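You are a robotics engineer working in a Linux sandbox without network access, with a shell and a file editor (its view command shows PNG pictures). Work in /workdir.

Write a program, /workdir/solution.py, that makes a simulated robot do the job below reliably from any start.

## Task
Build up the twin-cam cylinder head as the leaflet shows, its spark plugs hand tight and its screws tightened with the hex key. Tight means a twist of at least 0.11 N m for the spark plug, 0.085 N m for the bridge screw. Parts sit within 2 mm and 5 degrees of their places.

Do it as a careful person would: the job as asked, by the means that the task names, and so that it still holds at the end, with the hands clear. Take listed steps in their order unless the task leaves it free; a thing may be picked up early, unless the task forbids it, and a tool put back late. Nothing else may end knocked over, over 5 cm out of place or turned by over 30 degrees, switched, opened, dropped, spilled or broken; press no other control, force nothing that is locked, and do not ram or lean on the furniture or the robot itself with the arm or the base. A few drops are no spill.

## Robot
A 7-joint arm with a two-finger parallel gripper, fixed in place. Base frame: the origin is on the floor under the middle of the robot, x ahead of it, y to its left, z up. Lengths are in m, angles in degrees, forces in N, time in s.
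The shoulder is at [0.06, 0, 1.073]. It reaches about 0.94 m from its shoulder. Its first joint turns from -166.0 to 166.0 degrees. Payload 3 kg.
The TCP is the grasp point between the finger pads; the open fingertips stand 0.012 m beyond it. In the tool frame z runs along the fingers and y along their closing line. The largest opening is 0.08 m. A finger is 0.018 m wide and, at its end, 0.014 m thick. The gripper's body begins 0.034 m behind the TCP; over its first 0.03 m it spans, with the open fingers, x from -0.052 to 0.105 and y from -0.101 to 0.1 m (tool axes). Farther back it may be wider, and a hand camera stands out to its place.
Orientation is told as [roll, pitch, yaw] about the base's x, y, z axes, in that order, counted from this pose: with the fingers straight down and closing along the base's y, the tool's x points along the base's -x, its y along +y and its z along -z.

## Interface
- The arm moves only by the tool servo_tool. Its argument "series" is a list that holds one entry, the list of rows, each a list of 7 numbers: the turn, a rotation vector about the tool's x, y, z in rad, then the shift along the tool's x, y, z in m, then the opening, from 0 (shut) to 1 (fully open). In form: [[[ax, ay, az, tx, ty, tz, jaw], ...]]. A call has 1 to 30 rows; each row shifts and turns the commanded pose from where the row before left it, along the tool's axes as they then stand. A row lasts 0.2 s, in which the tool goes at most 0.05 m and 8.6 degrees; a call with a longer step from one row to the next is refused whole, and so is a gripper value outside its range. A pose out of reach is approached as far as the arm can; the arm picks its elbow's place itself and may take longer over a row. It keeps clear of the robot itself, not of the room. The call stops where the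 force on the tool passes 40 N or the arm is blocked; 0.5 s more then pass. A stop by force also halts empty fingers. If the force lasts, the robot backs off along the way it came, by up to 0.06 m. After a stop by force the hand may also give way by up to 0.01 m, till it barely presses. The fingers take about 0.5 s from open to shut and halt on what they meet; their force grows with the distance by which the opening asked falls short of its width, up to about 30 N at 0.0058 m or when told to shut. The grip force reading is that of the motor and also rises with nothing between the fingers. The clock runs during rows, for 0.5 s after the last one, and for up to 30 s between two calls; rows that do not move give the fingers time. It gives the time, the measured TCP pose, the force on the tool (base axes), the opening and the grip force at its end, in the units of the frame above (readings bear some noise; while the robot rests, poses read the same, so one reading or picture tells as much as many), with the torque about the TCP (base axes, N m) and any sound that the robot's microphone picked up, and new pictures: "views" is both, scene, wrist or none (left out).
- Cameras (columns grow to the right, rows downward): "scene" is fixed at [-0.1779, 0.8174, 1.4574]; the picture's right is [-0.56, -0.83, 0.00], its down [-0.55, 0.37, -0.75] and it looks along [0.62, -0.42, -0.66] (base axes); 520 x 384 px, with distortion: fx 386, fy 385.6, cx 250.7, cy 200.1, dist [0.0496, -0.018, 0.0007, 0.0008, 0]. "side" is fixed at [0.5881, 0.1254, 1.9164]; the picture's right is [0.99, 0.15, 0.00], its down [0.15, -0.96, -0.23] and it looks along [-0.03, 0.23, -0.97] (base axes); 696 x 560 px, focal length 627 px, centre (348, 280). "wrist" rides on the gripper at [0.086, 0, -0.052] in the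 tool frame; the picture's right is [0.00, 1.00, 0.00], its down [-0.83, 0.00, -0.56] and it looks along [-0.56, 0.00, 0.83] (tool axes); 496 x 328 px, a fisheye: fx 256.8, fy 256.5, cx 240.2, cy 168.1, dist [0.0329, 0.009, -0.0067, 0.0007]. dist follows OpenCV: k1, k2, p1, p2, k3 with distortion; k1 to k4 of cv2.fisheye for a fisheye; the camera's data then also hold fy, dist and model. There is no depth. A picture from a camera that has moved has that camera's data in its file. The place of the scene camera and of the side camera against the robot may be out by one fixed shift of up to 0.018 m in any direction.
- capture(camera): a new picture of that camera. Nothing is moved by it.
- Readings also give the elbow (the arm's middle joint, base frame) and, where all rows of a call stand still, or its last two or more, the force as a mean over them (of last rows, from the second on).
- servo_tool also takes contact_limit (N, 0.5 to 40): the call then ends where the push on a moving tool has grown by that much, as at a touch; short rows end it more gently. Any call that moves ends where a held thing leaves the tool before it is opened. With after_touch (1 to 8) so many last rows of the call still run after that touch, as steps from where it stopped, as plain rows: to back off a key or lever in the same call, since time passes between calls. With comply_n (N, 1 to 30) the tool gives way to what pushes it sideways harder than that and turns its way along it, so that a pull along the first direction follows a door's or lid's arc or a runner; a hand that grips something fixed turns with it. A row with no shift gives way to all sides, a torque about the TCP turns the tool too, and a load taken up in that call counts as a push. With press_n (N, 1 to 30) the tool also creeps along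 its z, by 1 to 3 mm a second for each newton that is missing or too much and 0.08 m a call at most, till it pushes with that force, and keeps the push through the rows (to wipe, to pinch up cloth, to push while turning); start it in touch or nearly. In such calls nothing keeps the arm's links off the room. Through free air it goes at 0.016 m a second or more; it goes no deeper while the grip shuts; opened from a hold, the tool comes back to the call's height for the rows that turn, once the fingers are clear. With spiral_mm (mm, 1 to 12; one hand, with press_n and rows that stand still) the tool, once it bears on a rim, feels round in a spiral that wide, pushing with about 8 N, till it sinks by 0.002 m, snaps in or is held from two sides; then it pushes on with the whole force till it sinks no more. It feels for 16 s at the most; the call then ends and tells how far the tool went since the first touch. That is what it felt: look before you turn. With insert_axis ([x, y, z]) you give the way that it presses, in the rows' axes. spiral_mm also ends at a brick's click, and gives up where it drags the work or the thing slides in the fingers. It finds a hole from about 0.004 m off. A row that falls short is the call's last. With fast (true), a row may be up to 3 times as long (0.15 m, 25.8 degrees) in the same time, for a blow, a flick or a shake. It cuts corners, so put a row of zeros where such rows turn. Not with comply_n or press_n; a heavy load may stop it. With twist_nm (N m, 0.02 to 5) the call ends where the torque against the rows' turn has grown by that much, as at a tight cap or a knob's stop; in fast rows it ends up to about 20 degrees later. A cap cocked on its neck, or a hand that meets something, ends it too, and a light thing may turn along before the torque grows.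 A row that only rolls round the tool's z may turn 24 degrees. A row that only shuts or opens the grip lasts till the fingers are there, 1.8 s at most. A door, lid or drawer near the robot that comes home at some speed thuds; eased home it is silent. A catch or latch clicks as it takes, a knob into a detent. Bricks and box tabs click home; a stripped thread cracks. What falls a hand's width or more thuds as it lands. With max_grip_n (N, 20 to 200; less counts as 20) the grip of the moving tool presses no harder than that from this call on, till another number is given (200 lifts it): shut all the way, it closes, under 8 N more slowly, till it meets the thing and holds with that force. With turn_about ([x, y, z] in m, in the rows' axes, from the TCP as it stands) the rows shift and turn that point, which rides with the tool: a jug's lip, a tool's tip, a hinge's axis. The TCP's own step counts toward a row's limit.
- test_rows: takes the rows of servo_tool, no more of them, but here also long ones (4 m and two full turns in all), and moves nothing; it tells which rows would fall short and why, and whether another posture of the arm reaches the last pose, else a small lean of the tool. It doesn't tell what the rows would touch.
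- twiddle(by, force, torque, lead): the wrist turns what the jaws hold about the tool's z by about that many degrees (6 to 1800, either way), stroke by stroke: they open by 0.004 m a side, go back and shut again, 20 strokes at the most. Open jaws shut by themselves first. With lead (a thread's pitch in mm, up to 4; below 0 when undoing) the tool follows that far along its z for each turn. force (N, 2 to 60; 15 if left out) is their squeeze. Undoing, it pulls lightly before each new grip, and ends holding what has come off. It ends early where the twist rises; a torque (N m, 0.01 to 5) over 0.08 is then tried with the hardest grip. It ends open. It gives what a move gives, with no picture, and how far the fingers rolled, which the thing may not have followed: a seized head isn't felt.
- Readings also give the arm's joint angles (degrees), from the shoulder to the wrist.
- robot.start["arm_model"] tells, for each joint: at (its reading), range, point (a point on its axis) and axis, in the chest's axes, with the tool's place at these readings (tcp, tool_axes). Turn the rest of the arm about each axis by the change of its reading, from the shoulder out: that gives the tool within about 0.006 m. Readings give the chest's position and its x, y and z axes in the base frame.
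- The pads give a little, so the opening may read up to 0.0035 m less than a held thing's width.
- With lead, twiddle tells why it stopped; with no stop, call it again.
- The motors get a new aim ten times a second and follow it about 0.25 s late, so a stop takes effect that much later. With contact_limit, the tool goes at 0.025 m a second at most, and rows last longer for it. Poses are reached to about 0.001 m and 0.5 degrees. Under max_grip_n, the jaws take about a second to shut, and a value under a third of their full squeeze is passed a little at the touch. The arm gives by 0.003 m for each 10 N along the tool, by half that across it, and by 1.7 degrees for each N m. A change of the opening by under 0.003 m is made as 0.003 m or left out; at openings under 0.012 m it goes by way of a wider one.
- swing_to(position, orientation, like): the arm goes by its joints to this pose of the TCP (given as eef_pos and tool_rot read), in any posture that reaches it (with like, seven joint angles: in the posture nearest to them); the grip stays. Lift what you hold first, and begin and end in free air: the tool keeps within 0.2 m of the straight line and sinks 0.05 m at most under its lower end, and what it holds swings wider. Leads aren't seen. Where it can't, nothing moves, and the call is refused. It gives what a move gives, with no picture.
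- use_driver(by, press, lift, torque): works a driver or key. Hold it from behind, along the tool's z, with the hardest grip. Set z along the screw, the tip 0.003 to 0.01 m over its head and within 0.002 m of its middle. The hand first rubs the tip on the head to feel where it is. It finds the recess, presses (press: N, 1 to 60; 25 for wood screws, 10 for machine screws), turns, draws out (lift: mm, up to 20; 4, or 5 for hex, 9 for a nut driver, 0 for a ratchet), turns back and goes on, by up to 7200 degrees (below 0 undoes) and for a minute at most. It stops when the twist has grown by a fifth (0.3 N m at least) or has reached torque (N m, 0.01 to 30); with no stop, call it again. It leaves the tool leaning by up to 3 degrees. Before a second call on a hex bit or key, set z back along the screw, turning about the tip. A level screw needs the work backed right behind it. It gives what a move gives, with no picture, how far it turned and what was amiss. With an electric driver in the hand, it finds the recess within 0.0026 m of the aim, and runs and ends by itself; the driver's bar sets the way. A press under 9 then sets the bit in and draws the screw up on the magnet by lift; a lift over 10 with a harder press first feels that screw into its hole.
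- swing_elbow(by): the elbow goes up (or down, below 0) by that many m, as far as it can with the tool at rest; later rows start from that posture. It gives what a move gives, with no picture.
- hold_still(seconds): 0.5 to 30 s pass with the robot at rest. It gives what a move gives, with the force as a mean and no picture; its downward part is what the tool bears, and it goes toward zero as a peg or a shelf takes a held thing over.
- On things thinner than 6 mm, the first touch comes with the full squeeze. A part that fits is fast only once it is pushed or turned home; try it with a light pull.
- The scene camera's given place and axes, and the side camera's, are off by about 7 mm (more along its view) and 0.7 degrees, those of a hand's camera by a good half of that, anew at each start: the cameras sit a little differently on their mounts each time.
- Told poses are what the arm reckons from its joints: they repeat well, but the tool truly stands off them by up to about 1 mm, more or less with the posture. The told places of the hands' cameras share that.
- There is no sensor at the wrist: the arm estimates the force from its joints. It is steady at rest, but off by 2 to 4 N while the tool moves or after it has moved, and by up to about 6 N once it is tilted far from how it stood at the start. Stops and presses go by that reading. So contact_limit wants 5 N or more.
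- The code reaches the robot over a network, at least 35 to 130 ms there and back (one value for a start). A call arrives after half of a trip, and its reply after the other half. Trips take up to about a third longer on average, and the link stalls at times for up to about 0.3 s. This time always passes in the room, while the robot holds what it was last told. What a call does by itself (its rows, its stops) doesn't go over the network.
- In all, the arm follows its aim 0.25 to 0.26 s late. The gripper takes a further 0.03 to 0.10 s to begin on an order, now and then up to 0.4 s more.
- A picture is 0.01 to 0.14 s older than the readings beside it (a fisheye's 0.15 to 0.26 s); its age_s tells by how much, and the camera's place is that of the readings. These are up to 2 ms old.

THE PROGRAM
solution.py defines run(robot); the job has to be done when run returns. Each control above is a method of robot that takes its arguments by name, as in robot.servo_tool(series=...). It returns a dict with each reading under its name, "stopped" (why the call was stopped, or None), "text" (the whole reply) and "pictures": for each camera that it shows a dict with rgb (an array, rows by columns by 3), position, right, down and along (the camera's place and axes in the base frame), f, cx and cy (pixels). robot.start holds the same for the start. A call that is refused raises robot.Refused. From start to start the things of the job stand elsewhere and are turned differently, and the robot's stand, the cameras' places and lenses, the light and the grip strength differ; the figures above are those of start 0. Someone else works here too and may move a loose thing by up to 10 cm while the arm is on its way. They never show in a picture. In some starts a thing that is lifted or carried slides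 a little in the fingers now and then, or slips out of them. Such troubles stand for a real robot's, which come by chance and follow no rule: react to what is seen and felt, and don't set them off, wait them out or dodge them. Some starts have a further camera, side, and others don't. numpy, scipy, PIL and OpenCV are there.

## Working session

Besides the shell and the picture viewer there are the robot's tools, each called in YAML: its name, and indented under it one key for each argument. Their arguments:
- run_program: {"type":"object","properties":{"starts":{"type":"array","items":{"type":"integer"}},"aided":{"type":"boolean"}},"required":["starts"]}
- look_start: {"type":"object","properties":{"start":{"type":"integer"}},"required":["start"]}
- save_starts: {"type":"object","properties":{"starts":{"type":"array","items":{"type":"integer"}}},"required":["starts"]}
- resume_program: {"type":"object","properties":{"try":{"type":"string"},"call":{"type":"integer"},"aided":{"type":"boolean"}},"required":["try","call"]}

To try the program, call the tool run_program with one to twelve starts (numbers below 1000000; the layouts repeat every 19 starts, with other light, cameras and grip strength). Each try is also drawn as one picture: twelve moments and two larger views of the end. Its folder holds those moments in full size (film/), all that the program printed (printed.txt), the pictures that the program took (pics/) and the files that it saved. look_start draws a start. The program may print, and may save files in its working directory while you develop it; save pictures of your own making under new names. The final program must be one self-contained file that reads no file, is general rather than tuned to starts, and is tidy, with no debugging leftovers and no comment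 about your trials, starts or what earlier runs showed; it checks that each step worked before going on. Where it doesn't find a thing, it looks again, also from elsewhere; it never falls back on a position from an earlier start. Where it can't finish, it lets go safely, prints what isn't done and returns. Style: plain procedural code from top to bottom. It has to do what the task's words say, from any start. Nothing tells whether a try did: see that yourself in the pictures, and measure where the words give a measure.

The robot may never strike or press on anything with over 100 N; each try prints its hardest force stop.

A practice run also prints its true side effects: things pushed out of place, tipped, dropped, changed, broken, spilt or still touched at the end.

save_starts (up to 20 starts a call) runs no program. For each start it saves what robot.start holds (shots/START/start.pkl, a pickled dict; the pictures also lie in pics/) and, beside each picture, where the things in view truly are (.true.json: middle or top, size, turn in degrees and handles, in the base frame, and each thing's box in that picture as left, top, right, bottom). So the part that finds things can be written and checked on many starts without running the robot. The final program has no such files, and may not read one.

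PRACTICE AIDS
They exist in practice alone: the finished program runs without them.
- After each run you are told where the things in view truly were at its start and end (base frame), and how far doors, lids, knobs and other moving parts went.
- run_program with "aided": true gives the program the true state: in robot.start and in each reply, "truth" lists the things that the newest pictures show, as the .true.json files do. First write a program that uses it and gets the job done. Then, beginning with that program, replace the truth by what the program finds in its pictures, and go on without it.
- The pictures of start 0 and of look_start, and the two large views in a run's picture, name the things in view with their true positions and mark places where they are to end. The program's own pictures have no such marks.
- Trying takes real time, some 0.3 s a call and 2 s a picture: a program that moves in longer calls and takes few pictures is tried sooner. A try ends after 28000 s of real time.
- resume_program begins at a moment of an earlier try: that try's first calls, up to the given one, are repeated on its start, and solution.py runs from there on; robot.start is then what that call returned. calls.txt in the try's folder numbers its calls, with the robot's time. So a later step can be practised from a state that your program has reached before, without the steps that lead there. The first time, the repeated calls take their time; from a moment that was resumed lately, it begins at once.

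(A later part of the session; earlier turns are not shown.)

```bash
cd /workdir && wc -l src/*.py dev/*.py && cat src/10_geometry.py src/20_arm.py
```

```text
  150 src/10_geometry.py
  137 src/20_arm.py
   90 src/30_edges.py
   99 src/35_shapes.py
  129 src/40_head.py
   36 src/45_find_head.py
   20 src/50_survey.py
   70 dev/base.py
   36 dev/debug.py
   30 dev/e1.py
   24 dev/e10.py
   43 dev/e11.py
    8 dev/e12.py
    6 dev/e13.py
   45 dev/e2.py
   53 dev/e3.py
   21 dev/e4.py
   51 dev/e5.py
   17 dev/e6.py
   44 dev/e7.py
   39 dev/e8.py
   52 dev/e9.py
   19 dev/fing.py
   70 dev/lib.py
   33 dev/m1.py
   27 dev/meas.py
   11 dev/mk.py
   21 dev/mont.py
   41 dev/motion0.py
   14 dev/ortho.py
   20 dev/show.py
   26 dev/t1.py
    7 dev/t2.py
   15 dev/t3.py
   10 dev/t4.py
   11 dev/t5.py
   16 dev/t6.py
   41 dev/tri.py
    7 dev/truth.py
  112 dev/v0.py
   31 dev/v1.py
 1732 total
"""Builds up the twin-cam cylinder head: plugs, tappets, camshafts, bridges, screws.

Lengths are in m and angles in degrees; a pose is a 4 x 4 matrix in the base frame.
"""
import cv2
import numpy as np
from scipy.ndimage import gaussian_filter1d, map_coordinates
from scipy.optimize import least_squares
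from scipy.spatial import ConvexHull
from scipy.spatial.transform import Rotation

X, Y, Z = np.eye(3)
SHOULDER = np.array([0.06, 0.0, 1.073])

arm = {}        # the robot, its newest readings and its kinematics
room = {}       # the camera's mount, the head's pose, the bench's height
things = []     # what has been found: kind, pose, and whether it is fitted


class Trouble(Exception):
    """A step did not work out."""


# ---------------------------------------------------------------- poses

def unit(v):
    v = np.asarray(v, float)
    return v / (np.linalg.norm(v, axis=-1, keepdims=True) + 1e-12)


def frame(rotation=np.eye(3), place=(0, 0, 0)):
    pose = np.eye(4)
    pose[:3, :3], pose[:3, 3] = rotation, place
    return pose


def shift(*place):
    return frame(place=np.ravel(place))


def turn(axis, degrees):
    return frame(Rotation.from_rotvec(unit(axis) * np.radians(degrees)).as_matrix())


def nudge(x):
    """The pose of a shift x[:3] and a rotation vector x[3:6] (rad)."""
    return frame(Rotation.from_rotvec(x[3:6]).as_matrix(), x[:3])


def inverse(pose):
    return np.linalg.inv(pose)


def apply(pose, points):
    return np.asarray(points, float) @ pose[:3, :3].T + pose[:3, 3]


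def angle(a, b):
    return np.degrees(np.arccos(np.clip((unit(a) * unit(b)).sum(-1), -1, 1)))


def heading(v):
    return np.degrees(np.arctan2(v[1], v[0]))


def wrap(degrees):
    return (degrees + 180) % 360 - 180


def azimuth(place):
    return heading(place - SHOULDER)


def radius(place):
    return np.linalg.norm((place - SHOULDER)[..., :2], axis=-1)


def apart(a, b):
    """How far two poses differ: m and degrees."""
    d = inverse(a) @ b
    return np.linalg.norm(d[:3, 3]), np.degrees(Rotation.from_matrix(d[:3, :3]).magnitude())


def swing(a, b):
    """The shortest turn that takes direction a to direction b."""
    across = np.cross(a, b)
    return turn(across if np.linalg.norm(across) > 1e-9 else X, angle(a, b))


DOWN = turn(Y, 180)     # the tool with its fingers straight down


def posture(place, spin, lean=0.0):
    """A tool pose: spun from the radial direction, its fingers leaning outward."""
    return shift(place) @ turn(Z, azimuth(place)) @ turn(Y, -lean) @ turn(Z, spin) @ DOWN


# ---------------------------------------------------------------- cameras

def camera(picture):
    axes = np.array([picture['right'], picture['down'], picture['along']], float).T
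    return dict(rgb=picture['rgb'].astype(np.float32),
                pose=frame(Rotation.from_matrix(axes).as_matrix(), picture['position']),
                focal=np.array([picture['f'], picture.get('fy', picture['f'])]),
                centre=np.array([picture['cx'], picture['cy']]),
                dist=np.array(picture.get('dist', np.zeros(5)), float),
                fisheye=picture.get('model') == 'fisheye')


def project(cam, points):
    q = apply(inverse(cam['pose']), points)
    k, r = cam['dist'], np.hypot(q[..., 0], q[..., 1]) + 1e-12
    if cam['fisheye']:
        t = np.minimum(np.arctan2(r, q[..., 2]), 1.45)
        bent = t * (1 + k[0] * t ** 2 + k[1] * t ** 4 + k[2] * t ** 6 + k[3] * t ** 8)
    else:
        t = np.minimum(r / np.maximum(q[..., 2], 1e-6), 1.5)
        bent = t * (1 + k[0] * t ** 2 + k[1] * t ** 4)
    return cam['centre'] + cam['focal'] * q[..., :2] * (bent / r)[..., None]


def rays(cam, pixels):
    u = (np.asarray(pixels, float) - cam['centre']) / cam['focal']
    k, bent = cam['dist'], np.linalg.norm(u, axis=-1) + 1e-12
    t = bent
    for _ in range(8):
        higher = k[2] * t ** 6 + k[3] * t ** 8 if cam['fisheye'] else 0
        t = bent / (1 + k[0] * t ** 2 + k[1] * t ** 4 + higher)
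    t = t if cam['fisheye'] else np.arctan(t)
    local = np.concatenate([u * (np.sin(t) / bent)[..., None], np.cos(t)[..., None]], -1)
    return local @ cam['pose'][:3, :3].T


def on_level(cam, pixels, z):
    way, eye = rays(cam, pixels), cam['pose'][:3, 3]
    return eye + way * ((z - eye[2]) / np.minimum(way[..., 2], -1e-3))[..., None]


def sample(image, pixels):
    """The image's values at these pixels; zero outside it."""
    flat = pixels.reshape(-1, pixels.shape[-2], 2).astype(np.float32)
    values = cv2.remap(image, flat[..., 0], flat[..., 1], cv2.INTER_LINEAR)
    return values.reshape(pixels.shape[:-1] + image.shape[2:])


def grid(half_x, half_y, step):
    x, y = np.meshgrid(np.arange(-half_x, half_x + step / 2, step), np.arange(-half_y, half_y + step / 2, step))
    return np.stack([x, y, 0 * x], -1)


# ---------------------------------------------------------------- the arm

def call(name, **arguments):
    """Use one of the robot's controls and keep its readings."""
    reply = getattr(arm['robot'], name)(**arguments)
    take_readings(reply)
    return reply


def take_readings(reply):
    if 'eef_pos' in reply:
        rotation = Rotation.from_euler('xyz', reply['tool_rot'], degrees=True).as_matrix()
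        arm.update(pose=frame(rotation, reply['eef_pos']) @ DOWN, opening=reply['opening'],
                   force=np.array(reply['wrist_force']), joints=np.array(reply['joint angles']))


def chain(joints):
    """Tool poses, joint axes and joint points for rows of joint angles."""
    model = arm['model']
    rotation, offset = np.tile(np.eye(3), (len(joints), 1, 1)), np.tile(arm['chest'], (len(joints), 1))
    axes, points = [], []
    for j in range(7):
        axes.append(rotation @ unit(model['axis'][j]))
        points.append(rotation @ np.array(model['point'][j]) + offset)
        step = Rotation.from_rotvec(axes[j] * np.radians(joints[:, j:j + 1] - model['at'][j])).as_matrix()
        rotation = step @ rotation
        offset = np.einsum('nij,nj->ni', step, offset - points[j]) + points[j]
    poses = np.tile(np.eye(4), (len(joints), 1, 1))
    poses[:, :3, :3] = rotation @ Rotation.from_matrix(np.array(model['tool_axes']).T).as_matrix()
    poses[:, :3, 3] = rotation @ np.array(model['tcp']) + offset
    return poses, np.stack(axes, 1), np.stack(points, 1)


def spin_of(pose):
    """The tool's turn about its own axis, counted from the radial direction, within the last joint's range."""
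    upright = swing(pose[:3, 2], -Z) @ pose
    return wrap(heading(-upright[:3, 0]) - azimuth(pose[:3, 3]) - 45) + 45


def solve_joints(poses, seeds=None):
    """Joint angles, elbow up, for each tool pose, and whether the pose is reached well inside the joints' ranges."""
    poses = np.array(poses)
    low, high = np.array(arm['model']['range']).T + [[7], [-7]]
    high[3], low[3] = 168, 29
    easy = np.array([[azimuth(p[:3, 3]), 30, 0, 105, 0, 50, -spin_of(p)] for p in poses])
    joints = np.clip(easy if seeds is None else seeds, low, high)
    for n in range(45):
        now, axes, points = chain(joints)
        miss = np.concatenate([poses[:, :3, 3] - now[:, :3, 3], 0.2 * Rotation.from_matrix(
            poses[:, :3, :3] @ now[:, :3, :3].transpose(0, 2, 1)).as_rotvec()], 1)
        slope = np.concatenate([np.cross(axes, now[:, None, :3, 3] - points), 0.2 * axes], 2).transpose(0, 2, 1)
        pull = np.radians(easy - joints) * np.array([0.1, 0, 0.3, 0, 0.05, 0, 0]) * (n < 25 and seeds is None)
        free = np.ones_like(joints)
        for _ in range(2):
            used = slope * free[:, None]
            rest = miss - np.einsum('nij,nj->ni', used, pull)
            gain = np.linalg.solve(used @ used.transpose(0, 2, 1) + 2e-4 * np.eye(6), rest[..., None])
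            step = np.degrees((used.transpose(0, 2, 1) @ gain)[..., 0] + pull * free)
            free = free * ~(((joints <= low) & (step < 0)) | ((joints >= high) & (step > 0)))
        step *= np.minimum(1, 15 / (np.abs(step).max(1, keepdims=True) + 1e-9))
        joints = np.clip(joints + step, low, high)
    return joints, np.linalg.norm(miss, axis=1) < 0.0004


def rows_along(poses, step=0.04, start=None):
    """Rows that take the tool through these poses in straight lines."""
    rows, here = [], arm['pose'] if start is None else start
    for goal in poses:
        spin = Rotation.from_matrix(here[:3, :3].T @ goal[:3, :3]).as_rotvec()
        way = goal[:3, 3] - here[:3, 3]
        n = int(max(1, np.ceil(np.linalg.norm(way) / step), np.ceil(np.degrees(np.linalg.norm(spin)) / 8)))
        for i in range(n):
            axes = here[:3, :3] @ Rotation.from_rotvec(spin * i / n).as_matrix()
            rows.append([*map(float, spin / n), *map(float, axes.T @ way / n), arm['jaw']])
        here = goal
    return rows


def still(n=1):
    return [[0.0] * 6 + [arm['jaw']] for _ in range(n)]


def send(rows, **options):
    for i in range(0, len(rows), 30):
        reply = call('servo_tool', series=[rows[i:i + 30]], **options)
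        if reply['stopped']:
            break
    return reply


def move(*poses, step=0.04):
    """Go through free air in straight lines."""
    for way in (poses, poses[-1:]):
        reply = send(rows_along(way, step))
        off, askew = apart(arm['pose'], poses[-1])
        if reply['stopped'] or off > 0.03:
            break
        if off < 0.004 and askew < 2:
            return
    raise Trouble('the arm did not get there: %s' % reply['stopped'])


def settle(goal, tolerance=0.0004):
    """Come to a pose exactly. The arm ignores very short steps, so it comes in anew from a little above."""
    for _ in range(4):
        off, askew = apart(arm['pose'], goal)
        if off < tolerance and askew < 0.3:
            return
        above = shift(0, 0, 0.004) @ goal
        wide = [above @ turn((1, 1, 1), 1.5)] if askew >= 0.3 else []
        if send(rows_along(wide + [above, goal]) + still())['stopped']:
            raise Trouble('the arm met something')


def set_jaws(opening, **options):
    arm['jaw'] = float(np.clip(opening / 0.08, 0, 1))
    return send(still(3), **options)


def touch(goal, limit=6, step=0.002):
    """Go slowly toward a pose; tells whether something was met on the way."""
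    return bool(send(rows_along([goal], step), contact_limit=limit)['stopped'])


def route(start, goal, level):
    """Poses that lead from above start to above goal, at this height or higher, along the arm's own easy way."""
    ends = solve_joints([shift(0, 0, max(0, level - pose[2, 3])) @ pose for pose in (start, goal)])[0]
    fine = chain(np.linspace(ends[0], ends[1], 200))[0]
    fine[:, 2, 3] = np.maximum(fine[:, 2, 3], level)
    poses = [shift(0, 0, max(0, level - start[2, 3])) @ start]
    for pose in fine:
        off, askew = apart(poses[-1], pose)
        if off > 0.034 or askew > 6.3:
            poses.append(pose)
    return poses + [shift(0, 0, max(0, level - goal[2, 3])) @ goal]
```

```bash
cd /workdir && cat src/30_edges.py src/35_shapes.py
```

```text
# ---------------------------------------------------------------- fitting outlines to pictures
# A mark is a row of nine numbers: a point of an outline, the outline's direction there, and the
# change of colour that is to be expected from its left side to its right side.

LIGHTER = np.full(3, 3 ** -0.5)
WARMER = unit([1, 0.2, -1.2])


def line_marks(a, b, change, n):
    a, b = np.array(a, float), np.array(b, float)
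    points = a + ((np.arange(n) + 0.5) / n)[:, None] * (b - a)
    return np.hstack([points, np.tile(unit(b - a), (n, 1)), np.tile(change, (n, 1))])


def ring_marks(centre, r, change, n):
    """Marks round a level circle; the change is from inside to outside."""
    a = np.linspace(0, 2 * np.pi, n, endpoint=False)
    out = np.stack([np.cos(a), np.sin(a), 0 * a], 1)
    return np.hstack([centre + r * out, np.cross(Z, out), np.tile(change, (n, 1))])


def rectangle_marks(centre, half_x, half_y, change, step):
    """Marks round a level rectangle; the change is from inside to outside."""
    corners = centre + np.array([[-1, -1, 0], [1, -1, 0], [1, 1, 0], [-1, 1, 0]]) * [half_x, half_y, 0]
    return np.vstack([line_marks(a, b, change, max(3, int(np.linalg.norm(b - a) / step)))
                      for a, b in zip(corners, np.roll(corners, -1, 0))])


def find_edges(cam, marks, pose, reach):
    """Look across each mark for its edge. Gives the pixels found, their normals, which marks show, and which were found."""
    at = project(cam, apply(pose, marks[:, :3]))
    along = unit(project(cam, apply(pose, marks[:, :3] + 1e-4 * marks[:, 3:6])) - at)
    across = np.stack([-along[:, 1], along[:, 0]], 1)
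    steps = np.arange(-reach - 2, reach + 2.01, 0.25)
    profile = sample(cam['rgb'], at[:, None] + steps[None, :, None] * across[:, None])
    slope = 4 * gaussian_filter1d((profile * marks[:, None, 6:]).sum(2), 2.5, axis=1, order=1)[:, 7:-7]
    steps, every = steps[7:-7], np.arange(len(at))
    peaks = (slope[:, 1:-1] >= slope[:, :-2]) & (slope[:, 1:-1] >= slope[:, 2:])
    best = (slope[:, 1:-1] * peaks * np.exp(-0.5 * (steps[1:-1] / reach) ** 2)).argmax(1) + 1
    before, top, after = slope[every, best - 1], slope[every, best], slope[every, best + 1]
    offset = steps[best] + 0.125 * np.clip((before - after) / np.minimum(before - 2 * top + after, -1e-6), -2, 2)
    shows = sample(cam['clear'], at[None])[0] > 0.99
    return at + offset[:, None] * across, across, shows, shows & peaks[every, best - 1] & (top > 4)


def fit_pose(cams, outline, pose, slack, reaches=(6, 4, 2.5, 2), axes=None):
    """Move a pose so that the outline lies on edges in the pictures.

    outline(eye) gives the marks as seen from a point in the thing's own frame. slack tells how far the
    pose may be out: three shifts (m) and three turns (degrees) along the axes, about their origin.
    Gives the pose, and the share of the marks in view that lie on an edge.
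    """
    axes = shift(pose[:3, 3]) if axes is None else axes
    scale = np.concatenate([slack[:3], np.radians(slack[3:])])
    local, x, share = inverse(axes) @ pose, np.zeros(6), 0.0
    for reach in reaches:
        seen, shown = [], 0
        for cam in cams:
            marks = outline(apply(inverse(pose), cam['pose'][:3, 3]))
            pixels, across, shows, found = find_edges(cam, marks, pose, reach)
            seen.append((cam, marks[found, :3], pixels[found], across[found]))
            shown += shows.sum()

        def misses(x):
            moved = axes @ nudge(x * scale) @ local
            return np.concatenate([((project(c, apply(moved, p)) - q) * n).sum(1) for c, p, q, n in seen])

        if len(misses(x)) < 8:
            return pose, 0.0
        for _ in range(5):
            miss = misses(x)
            slope = np.stack([(misses(x + 1e-3 * e) - miss) / 1e-3 for e in np.eye(6)], 1)
            weighted = slope.T / (1 + (miss / (0.25 * reach)) ** 2)
            x = x - np.linalg.solve(weighted @ slope + np.eye(6), weighted @ miss + x)
        pose = axes @ nudge(x * scale) @ local
        share = (np.abs(misses(x)) < 0.9).sum() / max(shown, 1)
    return pose, share


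def best_shift(cam, marks, pose, reach):
    """The shift in pixels that brings the marks onto the strongest edges."""
    at = project(cam, apply(pose, marks[:, :3]))
    along = unit(project(cam, apply(pose, marks[:, :3] + 1e-4 * marks[:, 3:6])) - at)
    across = 2 * np.stack([-along[:, 1], along[:, 0]], 1)
    soft = cv2.GaussianBlur(cam['rgb'], (0, 0), 1.2)
    shifts = grid(reach, reach, 1)[..., :2].reshape(-1, 1, 2)
    change = ((sample(soft, at + across + shifts) - sample(soft, at - across + shifts)) * marks[:, 6:]).sum(2)
    return shifts[(np.clip(change, -50, 50) * sample(cam['clear'], at + shifts)).sum(1).argmax(), 0]


# ---------------------------------------------------------------- the shapes of things
# A shape is a list of convex solids, given in mm in the thing's own frame.

WOOD, BLACK, STEEL, WHITE, BLUE, RED, BROWN, GREEN = range(8)
COLOURS = np.array([[62, 46, 25], [8, 8, 8], [45, 45, 45], [90, 88, 82], [12, 28, 62], [62, 12, 12], [42, 26, 15], [12, 32, 16]])


def solid(corners, colour):
    """A convex solid: its corners, its planes, and points along its edges with the two normals that meet there."""
    corners = np.array(corners, float) / 1000
    hull = ConvexHull(corners)
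    edges = []
    for face, neighbours in enumerate(hull.neighbors):
        for k, other in enumerate(neighbours):
            first, second = hull.equations[[face, other], :3]
            if other > face and first @ second < 0.9999:
                a, b = corners[np.delete(hull.simplices[face], k)]
                n = int(np.clip(np.linalg.norm(b - a) / 0.002, 1, 30))
                edges += [[*(a + (i + 0.5) / n * (b - a)), *unit(b - a), *first, *second] for i in range(n)]
    return dict(corners=corners, planes=np.unique(hull.equations.round(6), axis=0), edges=np.array(edges), colour=colour)


def box(low, high, colour):
    return solid([(x, y, z) for x in (low[0], high[0]) for y in (low[1], high[1]) for z in (low[2], high[2])], colour)


def circle(r, sides=20):
    a = np.linspace(0, 2 * np.pi, sides, endpoint=False)
    return r * np.stack([np.cos(a), np.sin(a)], 1)


def post(low, high, r, colour, at=(0, 0), top_r=None):
    """A cylinder or cone along z."""
    return solid([(*(p + at), z) for z, size in ((low, r), (high, top_r or r)) for p in circle(size)], colour)


def bar(low, high, section, colour):
    """A prism along x."""
    return solid([(x, *p) for x in (low, high) for p in section], colour)


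def lobe(middle, toward):
    nose = 12 * np.array([np.sin(np.radians(toward)), np.cos(np.radians(toward))])
    return bar(middle - 6.5, middle + 6.5, [*circle(12.5), *(circle(6.5, 12) + nose)], STEEL)


def camshaft(colour, phaser):
    return ([bar(-79, -8.5, circle(8.5), BLACK), bar(-8.5, 8.5, circle(9), colour), bar(8.5, 79, circle(8.5), BLACK),
             bar(79, 101, circle(10.5), STEEL), bar(-101, -79, circle(10.5), STEEL), bar(-107, -100, circle(14), STEEL),
             bar(-115, -107, circle(25), BLACK), bar(-115 - phaser, -115, circle(20), colour)]
            + [lobe(x, 45 * np.sign(x)) for x in (-59.5, -24.5, 24.5, 59.5)])


def tappet(r):
    return [post(0, 10, r, STEEL), post(10, 13, r, BLACK), post(13, 24, r, STEEL)]


OCTAGON = np.array([(y * a, z * b) for y, z in ((8.2, 6), (4.6, 9.7)) for a in (-1, 1) for b in (-1, 1)])
SHAPES = {
    'plug': [post(0, 13, 6.6, BLACK), post(13, 22, 9, STEEL), post(22, 34, 11, STEEL), post(34, 69, 6.5, WHITE), post(69, 76, 2.5, STEEL)],
    'large tappet': tappet(15),
    'small tappet': tappet(13) + [post(23, 24.1, 9.75, BLACK)],
    'inlet cam': camshaft(BLUE, 11),
    'exhaust cam': camshaft(RED, 1),
    'bridge': [box((-9, -72, 0), (9, 72, 18), STEEL)] + [post(17, 18.1, r, BLACK, (0, y)) for y, r in ((-64, 3.2), (-19, 3.7), (19, 3.7), (64, 3.2))],
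    'screw': [post(0, 25, 2.85, BLACK), post(25, 31, 5, BLACK)],
    'key': [solid([(x * a, *(p * size)) for x, size in ((33.2, 1), (36.7, 0.6)) for a in (-1, 1) for p in OCTAGON], RED),
            post(-24.5, -9, 4.5, RED, top_r=8), post(-102, -24.5, 2.6, BLACK)],
}


def cast(shape, origins, ways):
    """For each ray, how far it goes till it meets the shape (infinity if it does not), and the colour there."""
    far = np.full(np.broadcast(origins, ways).shape[:-1], np.inf)
    colour = np.full(far.shape, WOOD)
    for part in shape:
        normals, offsets = part['planes'][:, :3], part['planes'][:, 3]
        facing = ways @ normals.T + 1e-12
        meets = -(origins @ normals.T + offsets) / facing
        entry = np.where(facing < 0, meets, -np.inf).max(-1)
        nearer = (entry < np.where(facing > 0, meets, np.inf).min(-1)) & (entry < far) & (entry > 0)
        far[nearer], colour[nearer] = entry[nearer], part['colour']
    return far, colour


def outline_of(shape, eye):
    """Marks along the edges at which the shape's colour changes, as seen from a point in its frame."""
    edges = np.vstack([part['edges'] for part in shape])
    sight = edges[:, :3] - eye
    first, second = (edges[:, 6:9] * sight).sum(1), (edges[:, 9:] * sight).sum(1)
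    sharp = (edges[:, 6:9] * edges[:, 9:]).sum(1) < 0.8
    keep = (first * second < 0) | (sharp & (first < 0))
    edges, sight = edges[keep], sight[keep]
    side = 0.0004 * unit(np.cross(sight, edges[:, 3:6]))
    far, colour = cast(shape, eye, unit(np.stack([sight, sight - side, sight + side])))
    keep = (far[0] > np.linalg.norm(sight, axis=1) - 0.0005) & (colour[1] != colour[2])
    return np.hstack([edges[:, :6], unit(COLOURS[colour[2]] - COLOURS[colour[1]])])[keep]
```

```bash
cd /workdir && cat src/40_head.py src/45_find_head.py src/50_survey.py dev/debug.py dev/mk.py dev/lib.py dev/truth.py dev/show.py
```

```text
# ---------------------------------------------------------------- the head and the hand's camera
# The head's frame: the origin is in the middle of its deck, x runs along the camshafts, away from
# their gears, and y toward the inlet side.

DECK = 0.082            # the deck's height over the bench
WALL = 0.0225           # the height of the bearing walls, and of the camshafts' axes, over the deck
WALL_X, CAM_Y, SCREW_Y, DOWEL_Y, PLUG_X = 0.088, 0.043, 0.064, 0.019, 0.042
BORE_X = (-0.0595, -0.0245, 0.0245, 0.0595)


def head_marks():
    marks = [ring_marks(np.array([x, side * CAM_Y, -0.0007]), r, LIGHTER, 24)
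             for x in BORE_X for side, r in ((1, 0.0154), (-1, 0.0134))]
    for side in (-1, 1):
        marks.append(ring_marks(np.array([side * PLUG_X, 0, -0.0007]), 0.0072, LIGHTER, 24))
        marks.append(rectangle_marks(np.array([0, side * 0.0625, 0]), 0.0065, 0.0052,
                                     unit([1, 0.4, 0] if side > 0 else [0, 0.7, 0.7]), 0.002))
        marks += [ring_marks(np.array([side * WALL_X, y, WALL - 0.0003]), 0.003, LIGHTER, 12) for y in (-SCREW_Y, SCREW_Y)]
    return np.vstack(marks)


def pad_marks(opening):
    """Where the dark pads meet the white fingers, in the tool's frame."""
    marks = []
    for side in (-1, 1):
        y = side * (opening / 2 + PAD[0])
        marks.append(line_marks((0.009, y, -0.004), (0.009, y, 0.007), side * LIGHTER, 10))
        y = side * (opening / 2 + PAD[1])
        marks.append(line_marks((-0.007, y, PAD[2]), (0.008, y, PAD[2]), side * LIGHTER, 10))
        y = side * opening / 2
        marks.append(line_marks((0.009, y + side * 0.001, PAD[3]), (0.009, y + side * 0.008, PAD[3]), -side * LIGHTER, 6))
    return np.vstack(marks)


PAD = [0.0092, 0.0085, -0.0058, 0.0091]


def mount_camera(cam):
    """Put a picture of the hand's camera in its true place, and mask out the hand."""
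    cam['tool'] = cam['told'] @ inverse(room['told mount'])
    cam['pose'] = cam['tool'] @ room['mount']
    clear = np.zeros(cam['rgb'].shape[:2], np.uint8)
    clear[4:-4, 4:-4] = 1
    half = cam['opening'] / 2
    for side in (-1, 1):
        for lump in ([(-0.0005, -0.006), (-0.0005, 0.012), (0.015, 0.012), (0.016, -0.006)],
                     [(0.008, -0.006), (0.016, -0.006), (0.028, -0.022), (0.028, -0.04), (0, -0.04), (0.008, -0.02)]):
            points = [(x, side * (half + y), z) for y, z in lump for x in (-0.0095, 0.0095)]
            cv2.fillConvexPoly(clear, cv2.convexHull(project(cam, apply(cam['tool'], points)).astype(np.int32)), 0)
    rim = [(-0.02, y, -0.033) for y in np.linspace(-0.11, 0.11, 23)] + [(0.03, y, -0.033) for y in (0.11, 0, -0.11)]
    cv2.fillPoly(clear, [project(cam, apply(cam['tool'], rim)).astype(np.int32)], 0)
    cam['clear'] = cv2.erode(clear, np.ones((3, 3), np.uint8)).astype(np.float32)
    return cam


def look():
    """A picture from the hand's camera, with the arm at rest."""
    cam = camera(send(still(2), views='wrist')['pictures']['wrist'])
    cam.update(told=cam['pose'], opening=arm['opening'], reading=arm['pose'])
    return mount_camera(cam)


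def spot_green_plate(cam):
    """Where a picture shows the head's green base plate, or None."""
    r, g, b = cv2.GaussianBlur(cam['rgb'], (0, 0), 0.8).transpose(2, 0, 1)
    pixels = np.argwhere((g > 1.25 * r) & (g > 1.1 * b) & (g > 20))[:, ::-1]
    points = on_level(cam, pixels, room['bench'] + 0.005)
    points = points[(radius(points) < 1.0) & (radius(points) > 0.25), :2]
    if len(points) < 60:
        return None
    points = points[np.linalg.norm(points - np.median(points, 0), axis=1) < 0.25]
    return np.array([*cv2.minEnclosingCircle(points.astype(np.float32))[0], room['bench'] + DECK]) if len(points) > 50 else None


def match_deck(cam, guess):
    """The head's rough pose from the pattern of its bores, and how well that pattern matches."""
    patch = grid(0.074, 0.07, 0.002)
    pattern = np.ones(patch.shape[:2], np.float32)
    for x, y, r, shade in ([(x, CAM_Y, 0.0155, 0.5) for x in BORE_X] + [(x, -CAM_Y, 0.0135, 0.5) for x in BORE_X]
                           + [(x, 0, 0.007, 0.1) for x in (-PLUG_X, PLUG_X)]):
        pattern[np.linalg.norm(patch - [x, y, 0], axis=2) < r] = shade
    pattern, grey, best = cv2.GaussianBlur(pattern, (0, 0), 1), cam['rgb'].min(2), (0, None)
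    for yaw in range(0, 180, 2):
        area = apply(shift(guess) @ turn(Z, yaw), grid(0.2, 0.2, 0.002))
        match = cv2.matchTemplate(sample(grey, project(cam, area)), pattern, cv2.TM_CCOEFF_NORMED)
        row, column = np.unravel_index(match.argmax(), match.shape)
        if match[row, column] > best[0]:
            best = match[row, column], shift(area[row + len(patch) // 2, column + len(patch[0]) // 2]) @ turn(Z, yaw)
    if best[1] is None:
        return best
    label = grid(0.006, 0.006, 0.002)
    inlet, exhaust = (sample(cam['rgb'], project(cam, apply(best[1], label + [0, y, 0]))).mean((0, 1)) for y in (0.0625, -0.0625))
    return best[0], best[1] @ turn(Z, 0 if (exhaust - inlet) @ WARMER > 0 else 180)


def calibrate(cams):
    """Find the camera's true mount and the head's pose together, from the bores and the finger pads in all pictures."""
    marks = head_marks()
    mounts = np.array([inverse(cam['reading']) @ cam['told'] for cam in cams])
    room['told mount'] = frame(Rotation.from_matrix(mounts[:, :3, :3]).mean().as_matrix(), mounts[:, :3, 3].mean(0))
    for first in (True, False, False):
        seen, shares = [], []
        for cam in map(mount_camera, cams):
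            pads, whole = pad_marks(cam['opening']), dict(cam, clear=np.ones_like(cam['clear']))
            for view, outline, pose, slack in ((cam, marks, room['head'], (0.01, 0.01, 0.01, 1, 1, 2)),
                                               (whole, pads, cam['tool'], (0.008, 0.008, 0.008, 0.1, 0.1, 0.5))):
                if first:
                    middle = apply(pose, outline[:, :3].mean(0))
                    way = rays(view, project(view, middle) + best_shift(view, outline, pose, 32))
                    eye = cam['pose'][:3, 3]
                    pose = shift(eye + way * np.linalg.norm(middle - eye) - middle) @ pose
                pose, share = fit_pose([view], lambda eye: outline, pose, slack, (9, 6, 4, 2.5, 2) if first else (3, 2))
                pixels, across, _, found = find_edges(view, outline, pose, 2)
                if share > 0.4:
                    seen.append((cam, outline is pads, outline[found, :3], pixels[found], across[found]))
                shares.append(share)

        def misses(x):
            mount, head = room['mount'] @ nudge(x), room['head'] @ nudge([*x[6:9], 0, 0, x[9]])
            parts = [((project(dict(cam, pose=cam['tool'] @ mount), apply(cam['tool'] if on_hand else head, points)) - pixels)
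                      * across).sum(1) * (1.5 if on_hand else 1) for cam, on_hand, points, pixels, across in seen]
            return np.concatenate(parts + [x * 50])

        x = least_squares(misses, np.zeros(10), loss='soft_l1', f_scale=0.7, x_scale=0.001).x
        room['mount'], room['head'] = room['mount'] @ nudge(x), room['head'] @ nudge([*x[6:9], 0, 0, x[9]])
    room['bench'] = room['head'][2, 3] - DECK
    return np.median(shares) > 0.5 and np.median(np.abs(misses(np.zeros(10)))) < 0.8


def viewpoint(target, distance, spin=0.0, lean=0.0):
    """The tool pose at which the hand's camera looks at a point from this distance."""
    pose = posture(target, spin, lean)
    return shift(-pose[:3, :3] @ apply(room['mount'], distance * Z)) @ pose


def travel(goal, height=0.21):
    """Go up, over everything on the bench, and down to a pose."""
    move(*route(arm['pose'], goal, room['bench'] + height), goal)


def start_up(robot):
    start = robot.start
    arm.update(robot=robot, model=start['arm_model'], chest=np.array(start['chest position']), jaw=1.0)
    take_readings(start)
    room['bench'] = 0.74
    room['told mount'] = room['mount'] = inverse(arm['pose']) @ camera(start['pictures']['wrist'])['pose']


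def find_head():
    guess = spot_green_plate(camera(arm['robot'].start['pictures']['scene']))
    travel(viewpoint(guess, 0.32, 0, -10))
    cams = [look()]
    score, room['head'] = match_deck(cams[0], guess)
    middle = room['head'][:3, 3]
    for spin in (-100, -30, 45, 120, 195):
        travel(posture(middle + 0.1 * Z, spin)) if spin == -100 else move(posture(middle + 0.1 * Z, spin))
        cams.append(look())
    move(posture(middle + 0.1 * Z, 90))
    for leans in ((25, 15), (-25, -15, -5)):
        views = [viewpoint(middle, 0.2, 0, lean) for lean in leans]
        move(views[solve_joints(views)[1].argmax()])
        cams.append(look())
    return calibrate(cams)


def overhead(target, height):
    """A reachable tool pose whose camera looks down on a point, as squarely as it can."""
    ways = [(0, -34), (180, 34)] if abs(spin_of(arm['pose'])) < 90 else [(180, 34), (0, -34)]
    views = [viewpoint(target, height, spin, lean) for spin, lean in ways + [(180, 20), (0, -20), (0, 0), (0, 20)]]
    return views[solve_joints(views)[1].argmax()]


def survey():
    """Pictures from above of all the bench within reach."""
    cams = []
    for y, way in ((-0.16, 1), (0.11, -1)):
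        for x in (-0.5, -0.34, -0.17, 0, 0.17, 0.34, 0.5)[::way]:
            spot = apply(room['head'], (x, y, -DECK))
            if radius(spot) < 0.98:
                spot -= unit((spot - SHOULDER) * [1, 1, 0]) * max(0, radius(spot) - 0.85)
                travel(overhead(spot, 0.27), 0.17)
                cams.append(look())
    return cams


# ---- dev only
import pickle, base64, zlib, time
np.set_printoptions(suppress=True, linewidth=170)
_n = [0]
def save(name, obj):
    pickle.dump(obj, open(name + '.pkl', 'wb'))
_look = look
def look(tag=''):
    cam = _look()
    _n[0] += 1
    save('c%03d%s' % (_n[0], tag), dict(cam, rgb=cam['rgb'].astype(np.uint8), clear=None, joints=arm['joints']))
    return cam
def mm(v):
    return np.round(np.array(v) * 1000, 1)
def say(tag, r=None):
    h = inverse(room['head']) @ arm['pose'] if 'head' in room else arm['pose']
    print(tag, 'head', mm(h[:3, 3]), 'F', arm['force'], 'open', round(arm['opening'] * 1000, 1), (r['stopped'] if r else ''), ('t=%.0f' % r['t'] if r else ''))
def unpack(s):
    return pickle.loads(zlib.decompress(base64.b64decode(s)))
_calls = [0]
_call = call
def call(name, **k):
    r = _call(name, **k)
    _calls[0] += 1
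    return r
def checkpoint(name):
    save('cp_' + name, ({k: v for k, v in arm.items() if k != 'robot'}, room, things, _calls[0], _n[0]))
    print('checkpoint', name, 'call', _calls[0])
def restore(robot, cp):
    arm.update(cp[0], robot=robot); room.update(cp[1]); things[:] = cp[2]; _calls[0] = cp[3]; _n[0] = cp[4]
    take_readings(robot.start)
def tool_pose(place, zdir, xdir):
    z = unit(zdir); x = unit(xdir - (xdir @ z) * z)
    return frame(np.array([x, np.cross(z, x), z]).T, place)
def tail(r):
    return ' | '.join(l for l in r['text'].split('\n') if not l.startswith(('chest', 'elbow', 'joint angles', 'tool_rot', 'eef', 'wrist_f')))
import sys, glob, pickle, base64, zlib, re
src = ''.join(open(f).read() for f in sorted(glob.glob('/workdir/src/[0-9]*.py')))
if len(sys.argv) > 1:
    src += '\n' + open('/workdir/dev/debug.py').read()
    for f in sys.argv[1:]:
        e = open(f).read()
        e = re.sub(r'LOAD\((.*?)\)', lambda m: 'unpack(%r)' % base64.b64encode(zlib.compress(open(m.group(1).strip('\'"'), 'rb').read())).decode(), e)
        src += '\n' + e
compile(src, 'solution.py', 'exec')
open('/workdir/solution.py', 'w').write(src.rstrip('\n') + '\n')
print(src.count('\n'), 'lines')
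import glob, pickle, sys
import numpy as np
np.set_printoptions(suppress=True, linewidth=170)
for _f in sorted(glob.glob('/workdir/src/[0-9]*.py')):
    exec(compile(open(_f).read(), _f, 'exec'))

def load_old(f):
    c = pickle.load(open(f, 'rb')); cam = camera(c)
    cam.update(told=cam['pose'], opening=0.08, reading=frame(c['R'], c['tcp']))
    return cam

def draw(cam, items, scale=3, crop=None):
    im = cv2.resize(np.clip(cam['rgb'], 0, 255).astype(np.uint8)[:, :, ::-1], None, fx=scale, fy=scale, interpolation=cv2.INTER_CUBIC)
    allp = []
    for pts, col in items:
        px = project(cam, pts); allp.append(px)
        for p in px:
            cv2.circle(im, tuple(np.round((p + 0.5) * scale - 0.5).astype(int)), 1, col, -1)
    if crop:
        m = np.vstack(allp); c = ((m.min(0) + m.max(0)) / 2 * scale).astype(int)
        im = np.pad(im, ((crop[1], crop[1]), (crop[0], crop[0]), (0, 0)))
        c = np.clip(c, 0, [496 * scale, 328 * scale]).astype(int)
        im = im[c[1] + crop[1] // 2:c[1] + crop[1] // 2 + crop[1], c[0] + crop[0] // 2:c[0] + crop[0] // 2 + crop[0]]
    return np.ascontiguousarray(im[::-1, ::-1])

def sheet(ims, cols, out='/tmp/a.png'):
    H = max(i.shape[0] for i in ims); W = max(i.shape[1] for i in ims)
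    o = np.zeros((H * ((len(ims) + cols - 1) // cols), W * cols, 3), np.uint8)
    for k, i in enumerate(ims):
        o[(k // cols) * H:(k // cols) * H + i.shape[0], (k % cols) * W:(k % cols) * W + i.shape[1]] = i
    cv2.imwrite(out, o)

def label(im, s):
    cv2.putText(im, s, (3, 13), cv2.FONT_HERSHEY_SIMPLEX, 0.45, (0, 255, 255), 1); return im

def load(f):
    c = pickle.load(open(f, 'rb')); c['rgb'] = c['rgb'].astype(np.float32)
    return mount_camera(c)

def overlay(cam, shape, pose, scale=3, crop=None, col=(0, 255, 0)):
    m = outline_of(shape, apply(inverse(pose), cam['pose'][:3, 3]))
    return draw(cam, [(apply(pose, m[:, :3]), col)], scale, crop)

def fit_dims(cams, build, dims, pose, axes_free=(1,1,1,1,1,1), n=4, reach=(4,3,2,2)):
    """optimise pose + dims; build(dims)->shape"""
    dims = np.array(dims, float)
    for rc in reach:
        shape = build(dims); seen = []
        for cam in cams:
            eye = apply(inverse(pose), cam['pose'][:3, 3])
            m = outline_of(shape, eye)
            px, ac, _, f = find_edges(cam, m, pose, rc)
            E = np.vstack([p['edges'] for p in shape])
            # derivative of mark position wrt dims through nearest point on the perturbed outline
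            D = []
            for k in range(len(dims)):
                d2 = dims.copy(); d2[k] += 0.3
                m2 = outline_of(build(d2), eye)
                dist = np.linalg.norm(m[:, None, :3] - m2[None, :, :3], axis=2) + 0.01 * (1 - np.abs(m[:, 3:6] @ m2[:, 3:6].T))
                j = dist.argmin(1); v = m2[j, :3] - m[:, :3]; v -= m[:, 3:6] * (v * m[:, 3:6]).sum(1, keepdims=True)
                v[np.linalg.norm(v, axis=1) > 0.0007] = 0
                D.append(v / 0.3)
            seen.append((cam, m[f, :3], px[f], ac[f], np.array(D)[:, f] if len(dims) else np.zeros((0, f.sum(), 3))))
        fr = np.array(axes_free, float)
        def res(x):
            P = pose @ nudge(x[:6] * fr)
            return np.concatenate([((project(c, apply(P, p + np.einsum('k,kni->ni', x[6:] * 1000, D))) - q) * a).sum(1) for c, p, q, a, D in seen] + [x * 30])
        r = least_squares(res, np.zeros(6 + len(dims)), loss='soft_l1', f_scale=0.5, x_scale=0.001)
        pose = pose @ nudge(r.x[:6] * fr); dims += r.x[6:] * 1000
    return pose, dims, np.median(np.abs(r.fun))
import json
def truth(i):
    T={}
    for c in ['scene','wrist','side']:
        for t in json.load(open(f'/workdir/shots/{i%19}/pics/000_{c}.true.json'))['things']:
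            T[(t['name'],tuple(t['centre']))]=t
    return list(T.values())
import sys, pickle, numpy as np, cv2
# usage: show.py scale cols [crop x0,y0,x1,y1 | -] files...
sc, cols, crop = float(sys.argv[1]), int(sys.argv[2]), sys.argv[3]
ims = []
for f in sys.argv[4:]:
    if f.endswith('.pkl'):
        c = pickle.load(open(f, 'rb')); im = c['rgb'].astype(np.uint8)[::-1, ::-1, ::-1]
    else:
        im = cv2.imread(f)
    if crop != '-':
        x0, y0, x1, y1 = map(int, crop.split(',')); im = im[y0:y1, x0:x1]
    im = cv2.resize(np.ascontiguousarray(im), None, fx=sc, fy=sc, interpolation=cv2.INTER_CUBIC)
    cv2.putText(im, f.split('/')[-1][:-4], (4, 14), cv2.FONT_HERSHEY_SIMPLEX, 0.5, (0, 255, 255), 1)
    ims.append(im)
H = max(i.shape[0] for i in ims); W = max(i.shape[1] for i in ims)
rows = (len(ims) + cols - 1) // cols
o = np.zeros((H * rows, W * cols, 3), np.uint8)
for k, i in enumerate(ims):
    o[(k // cols) * H:(k // cols) * H + i.shape[0], (k % cols) * W:(k % cols) * W + i.shape[1]] = i
cv2.imwrite('/tmp/a.png', o); print(o.shape)
```

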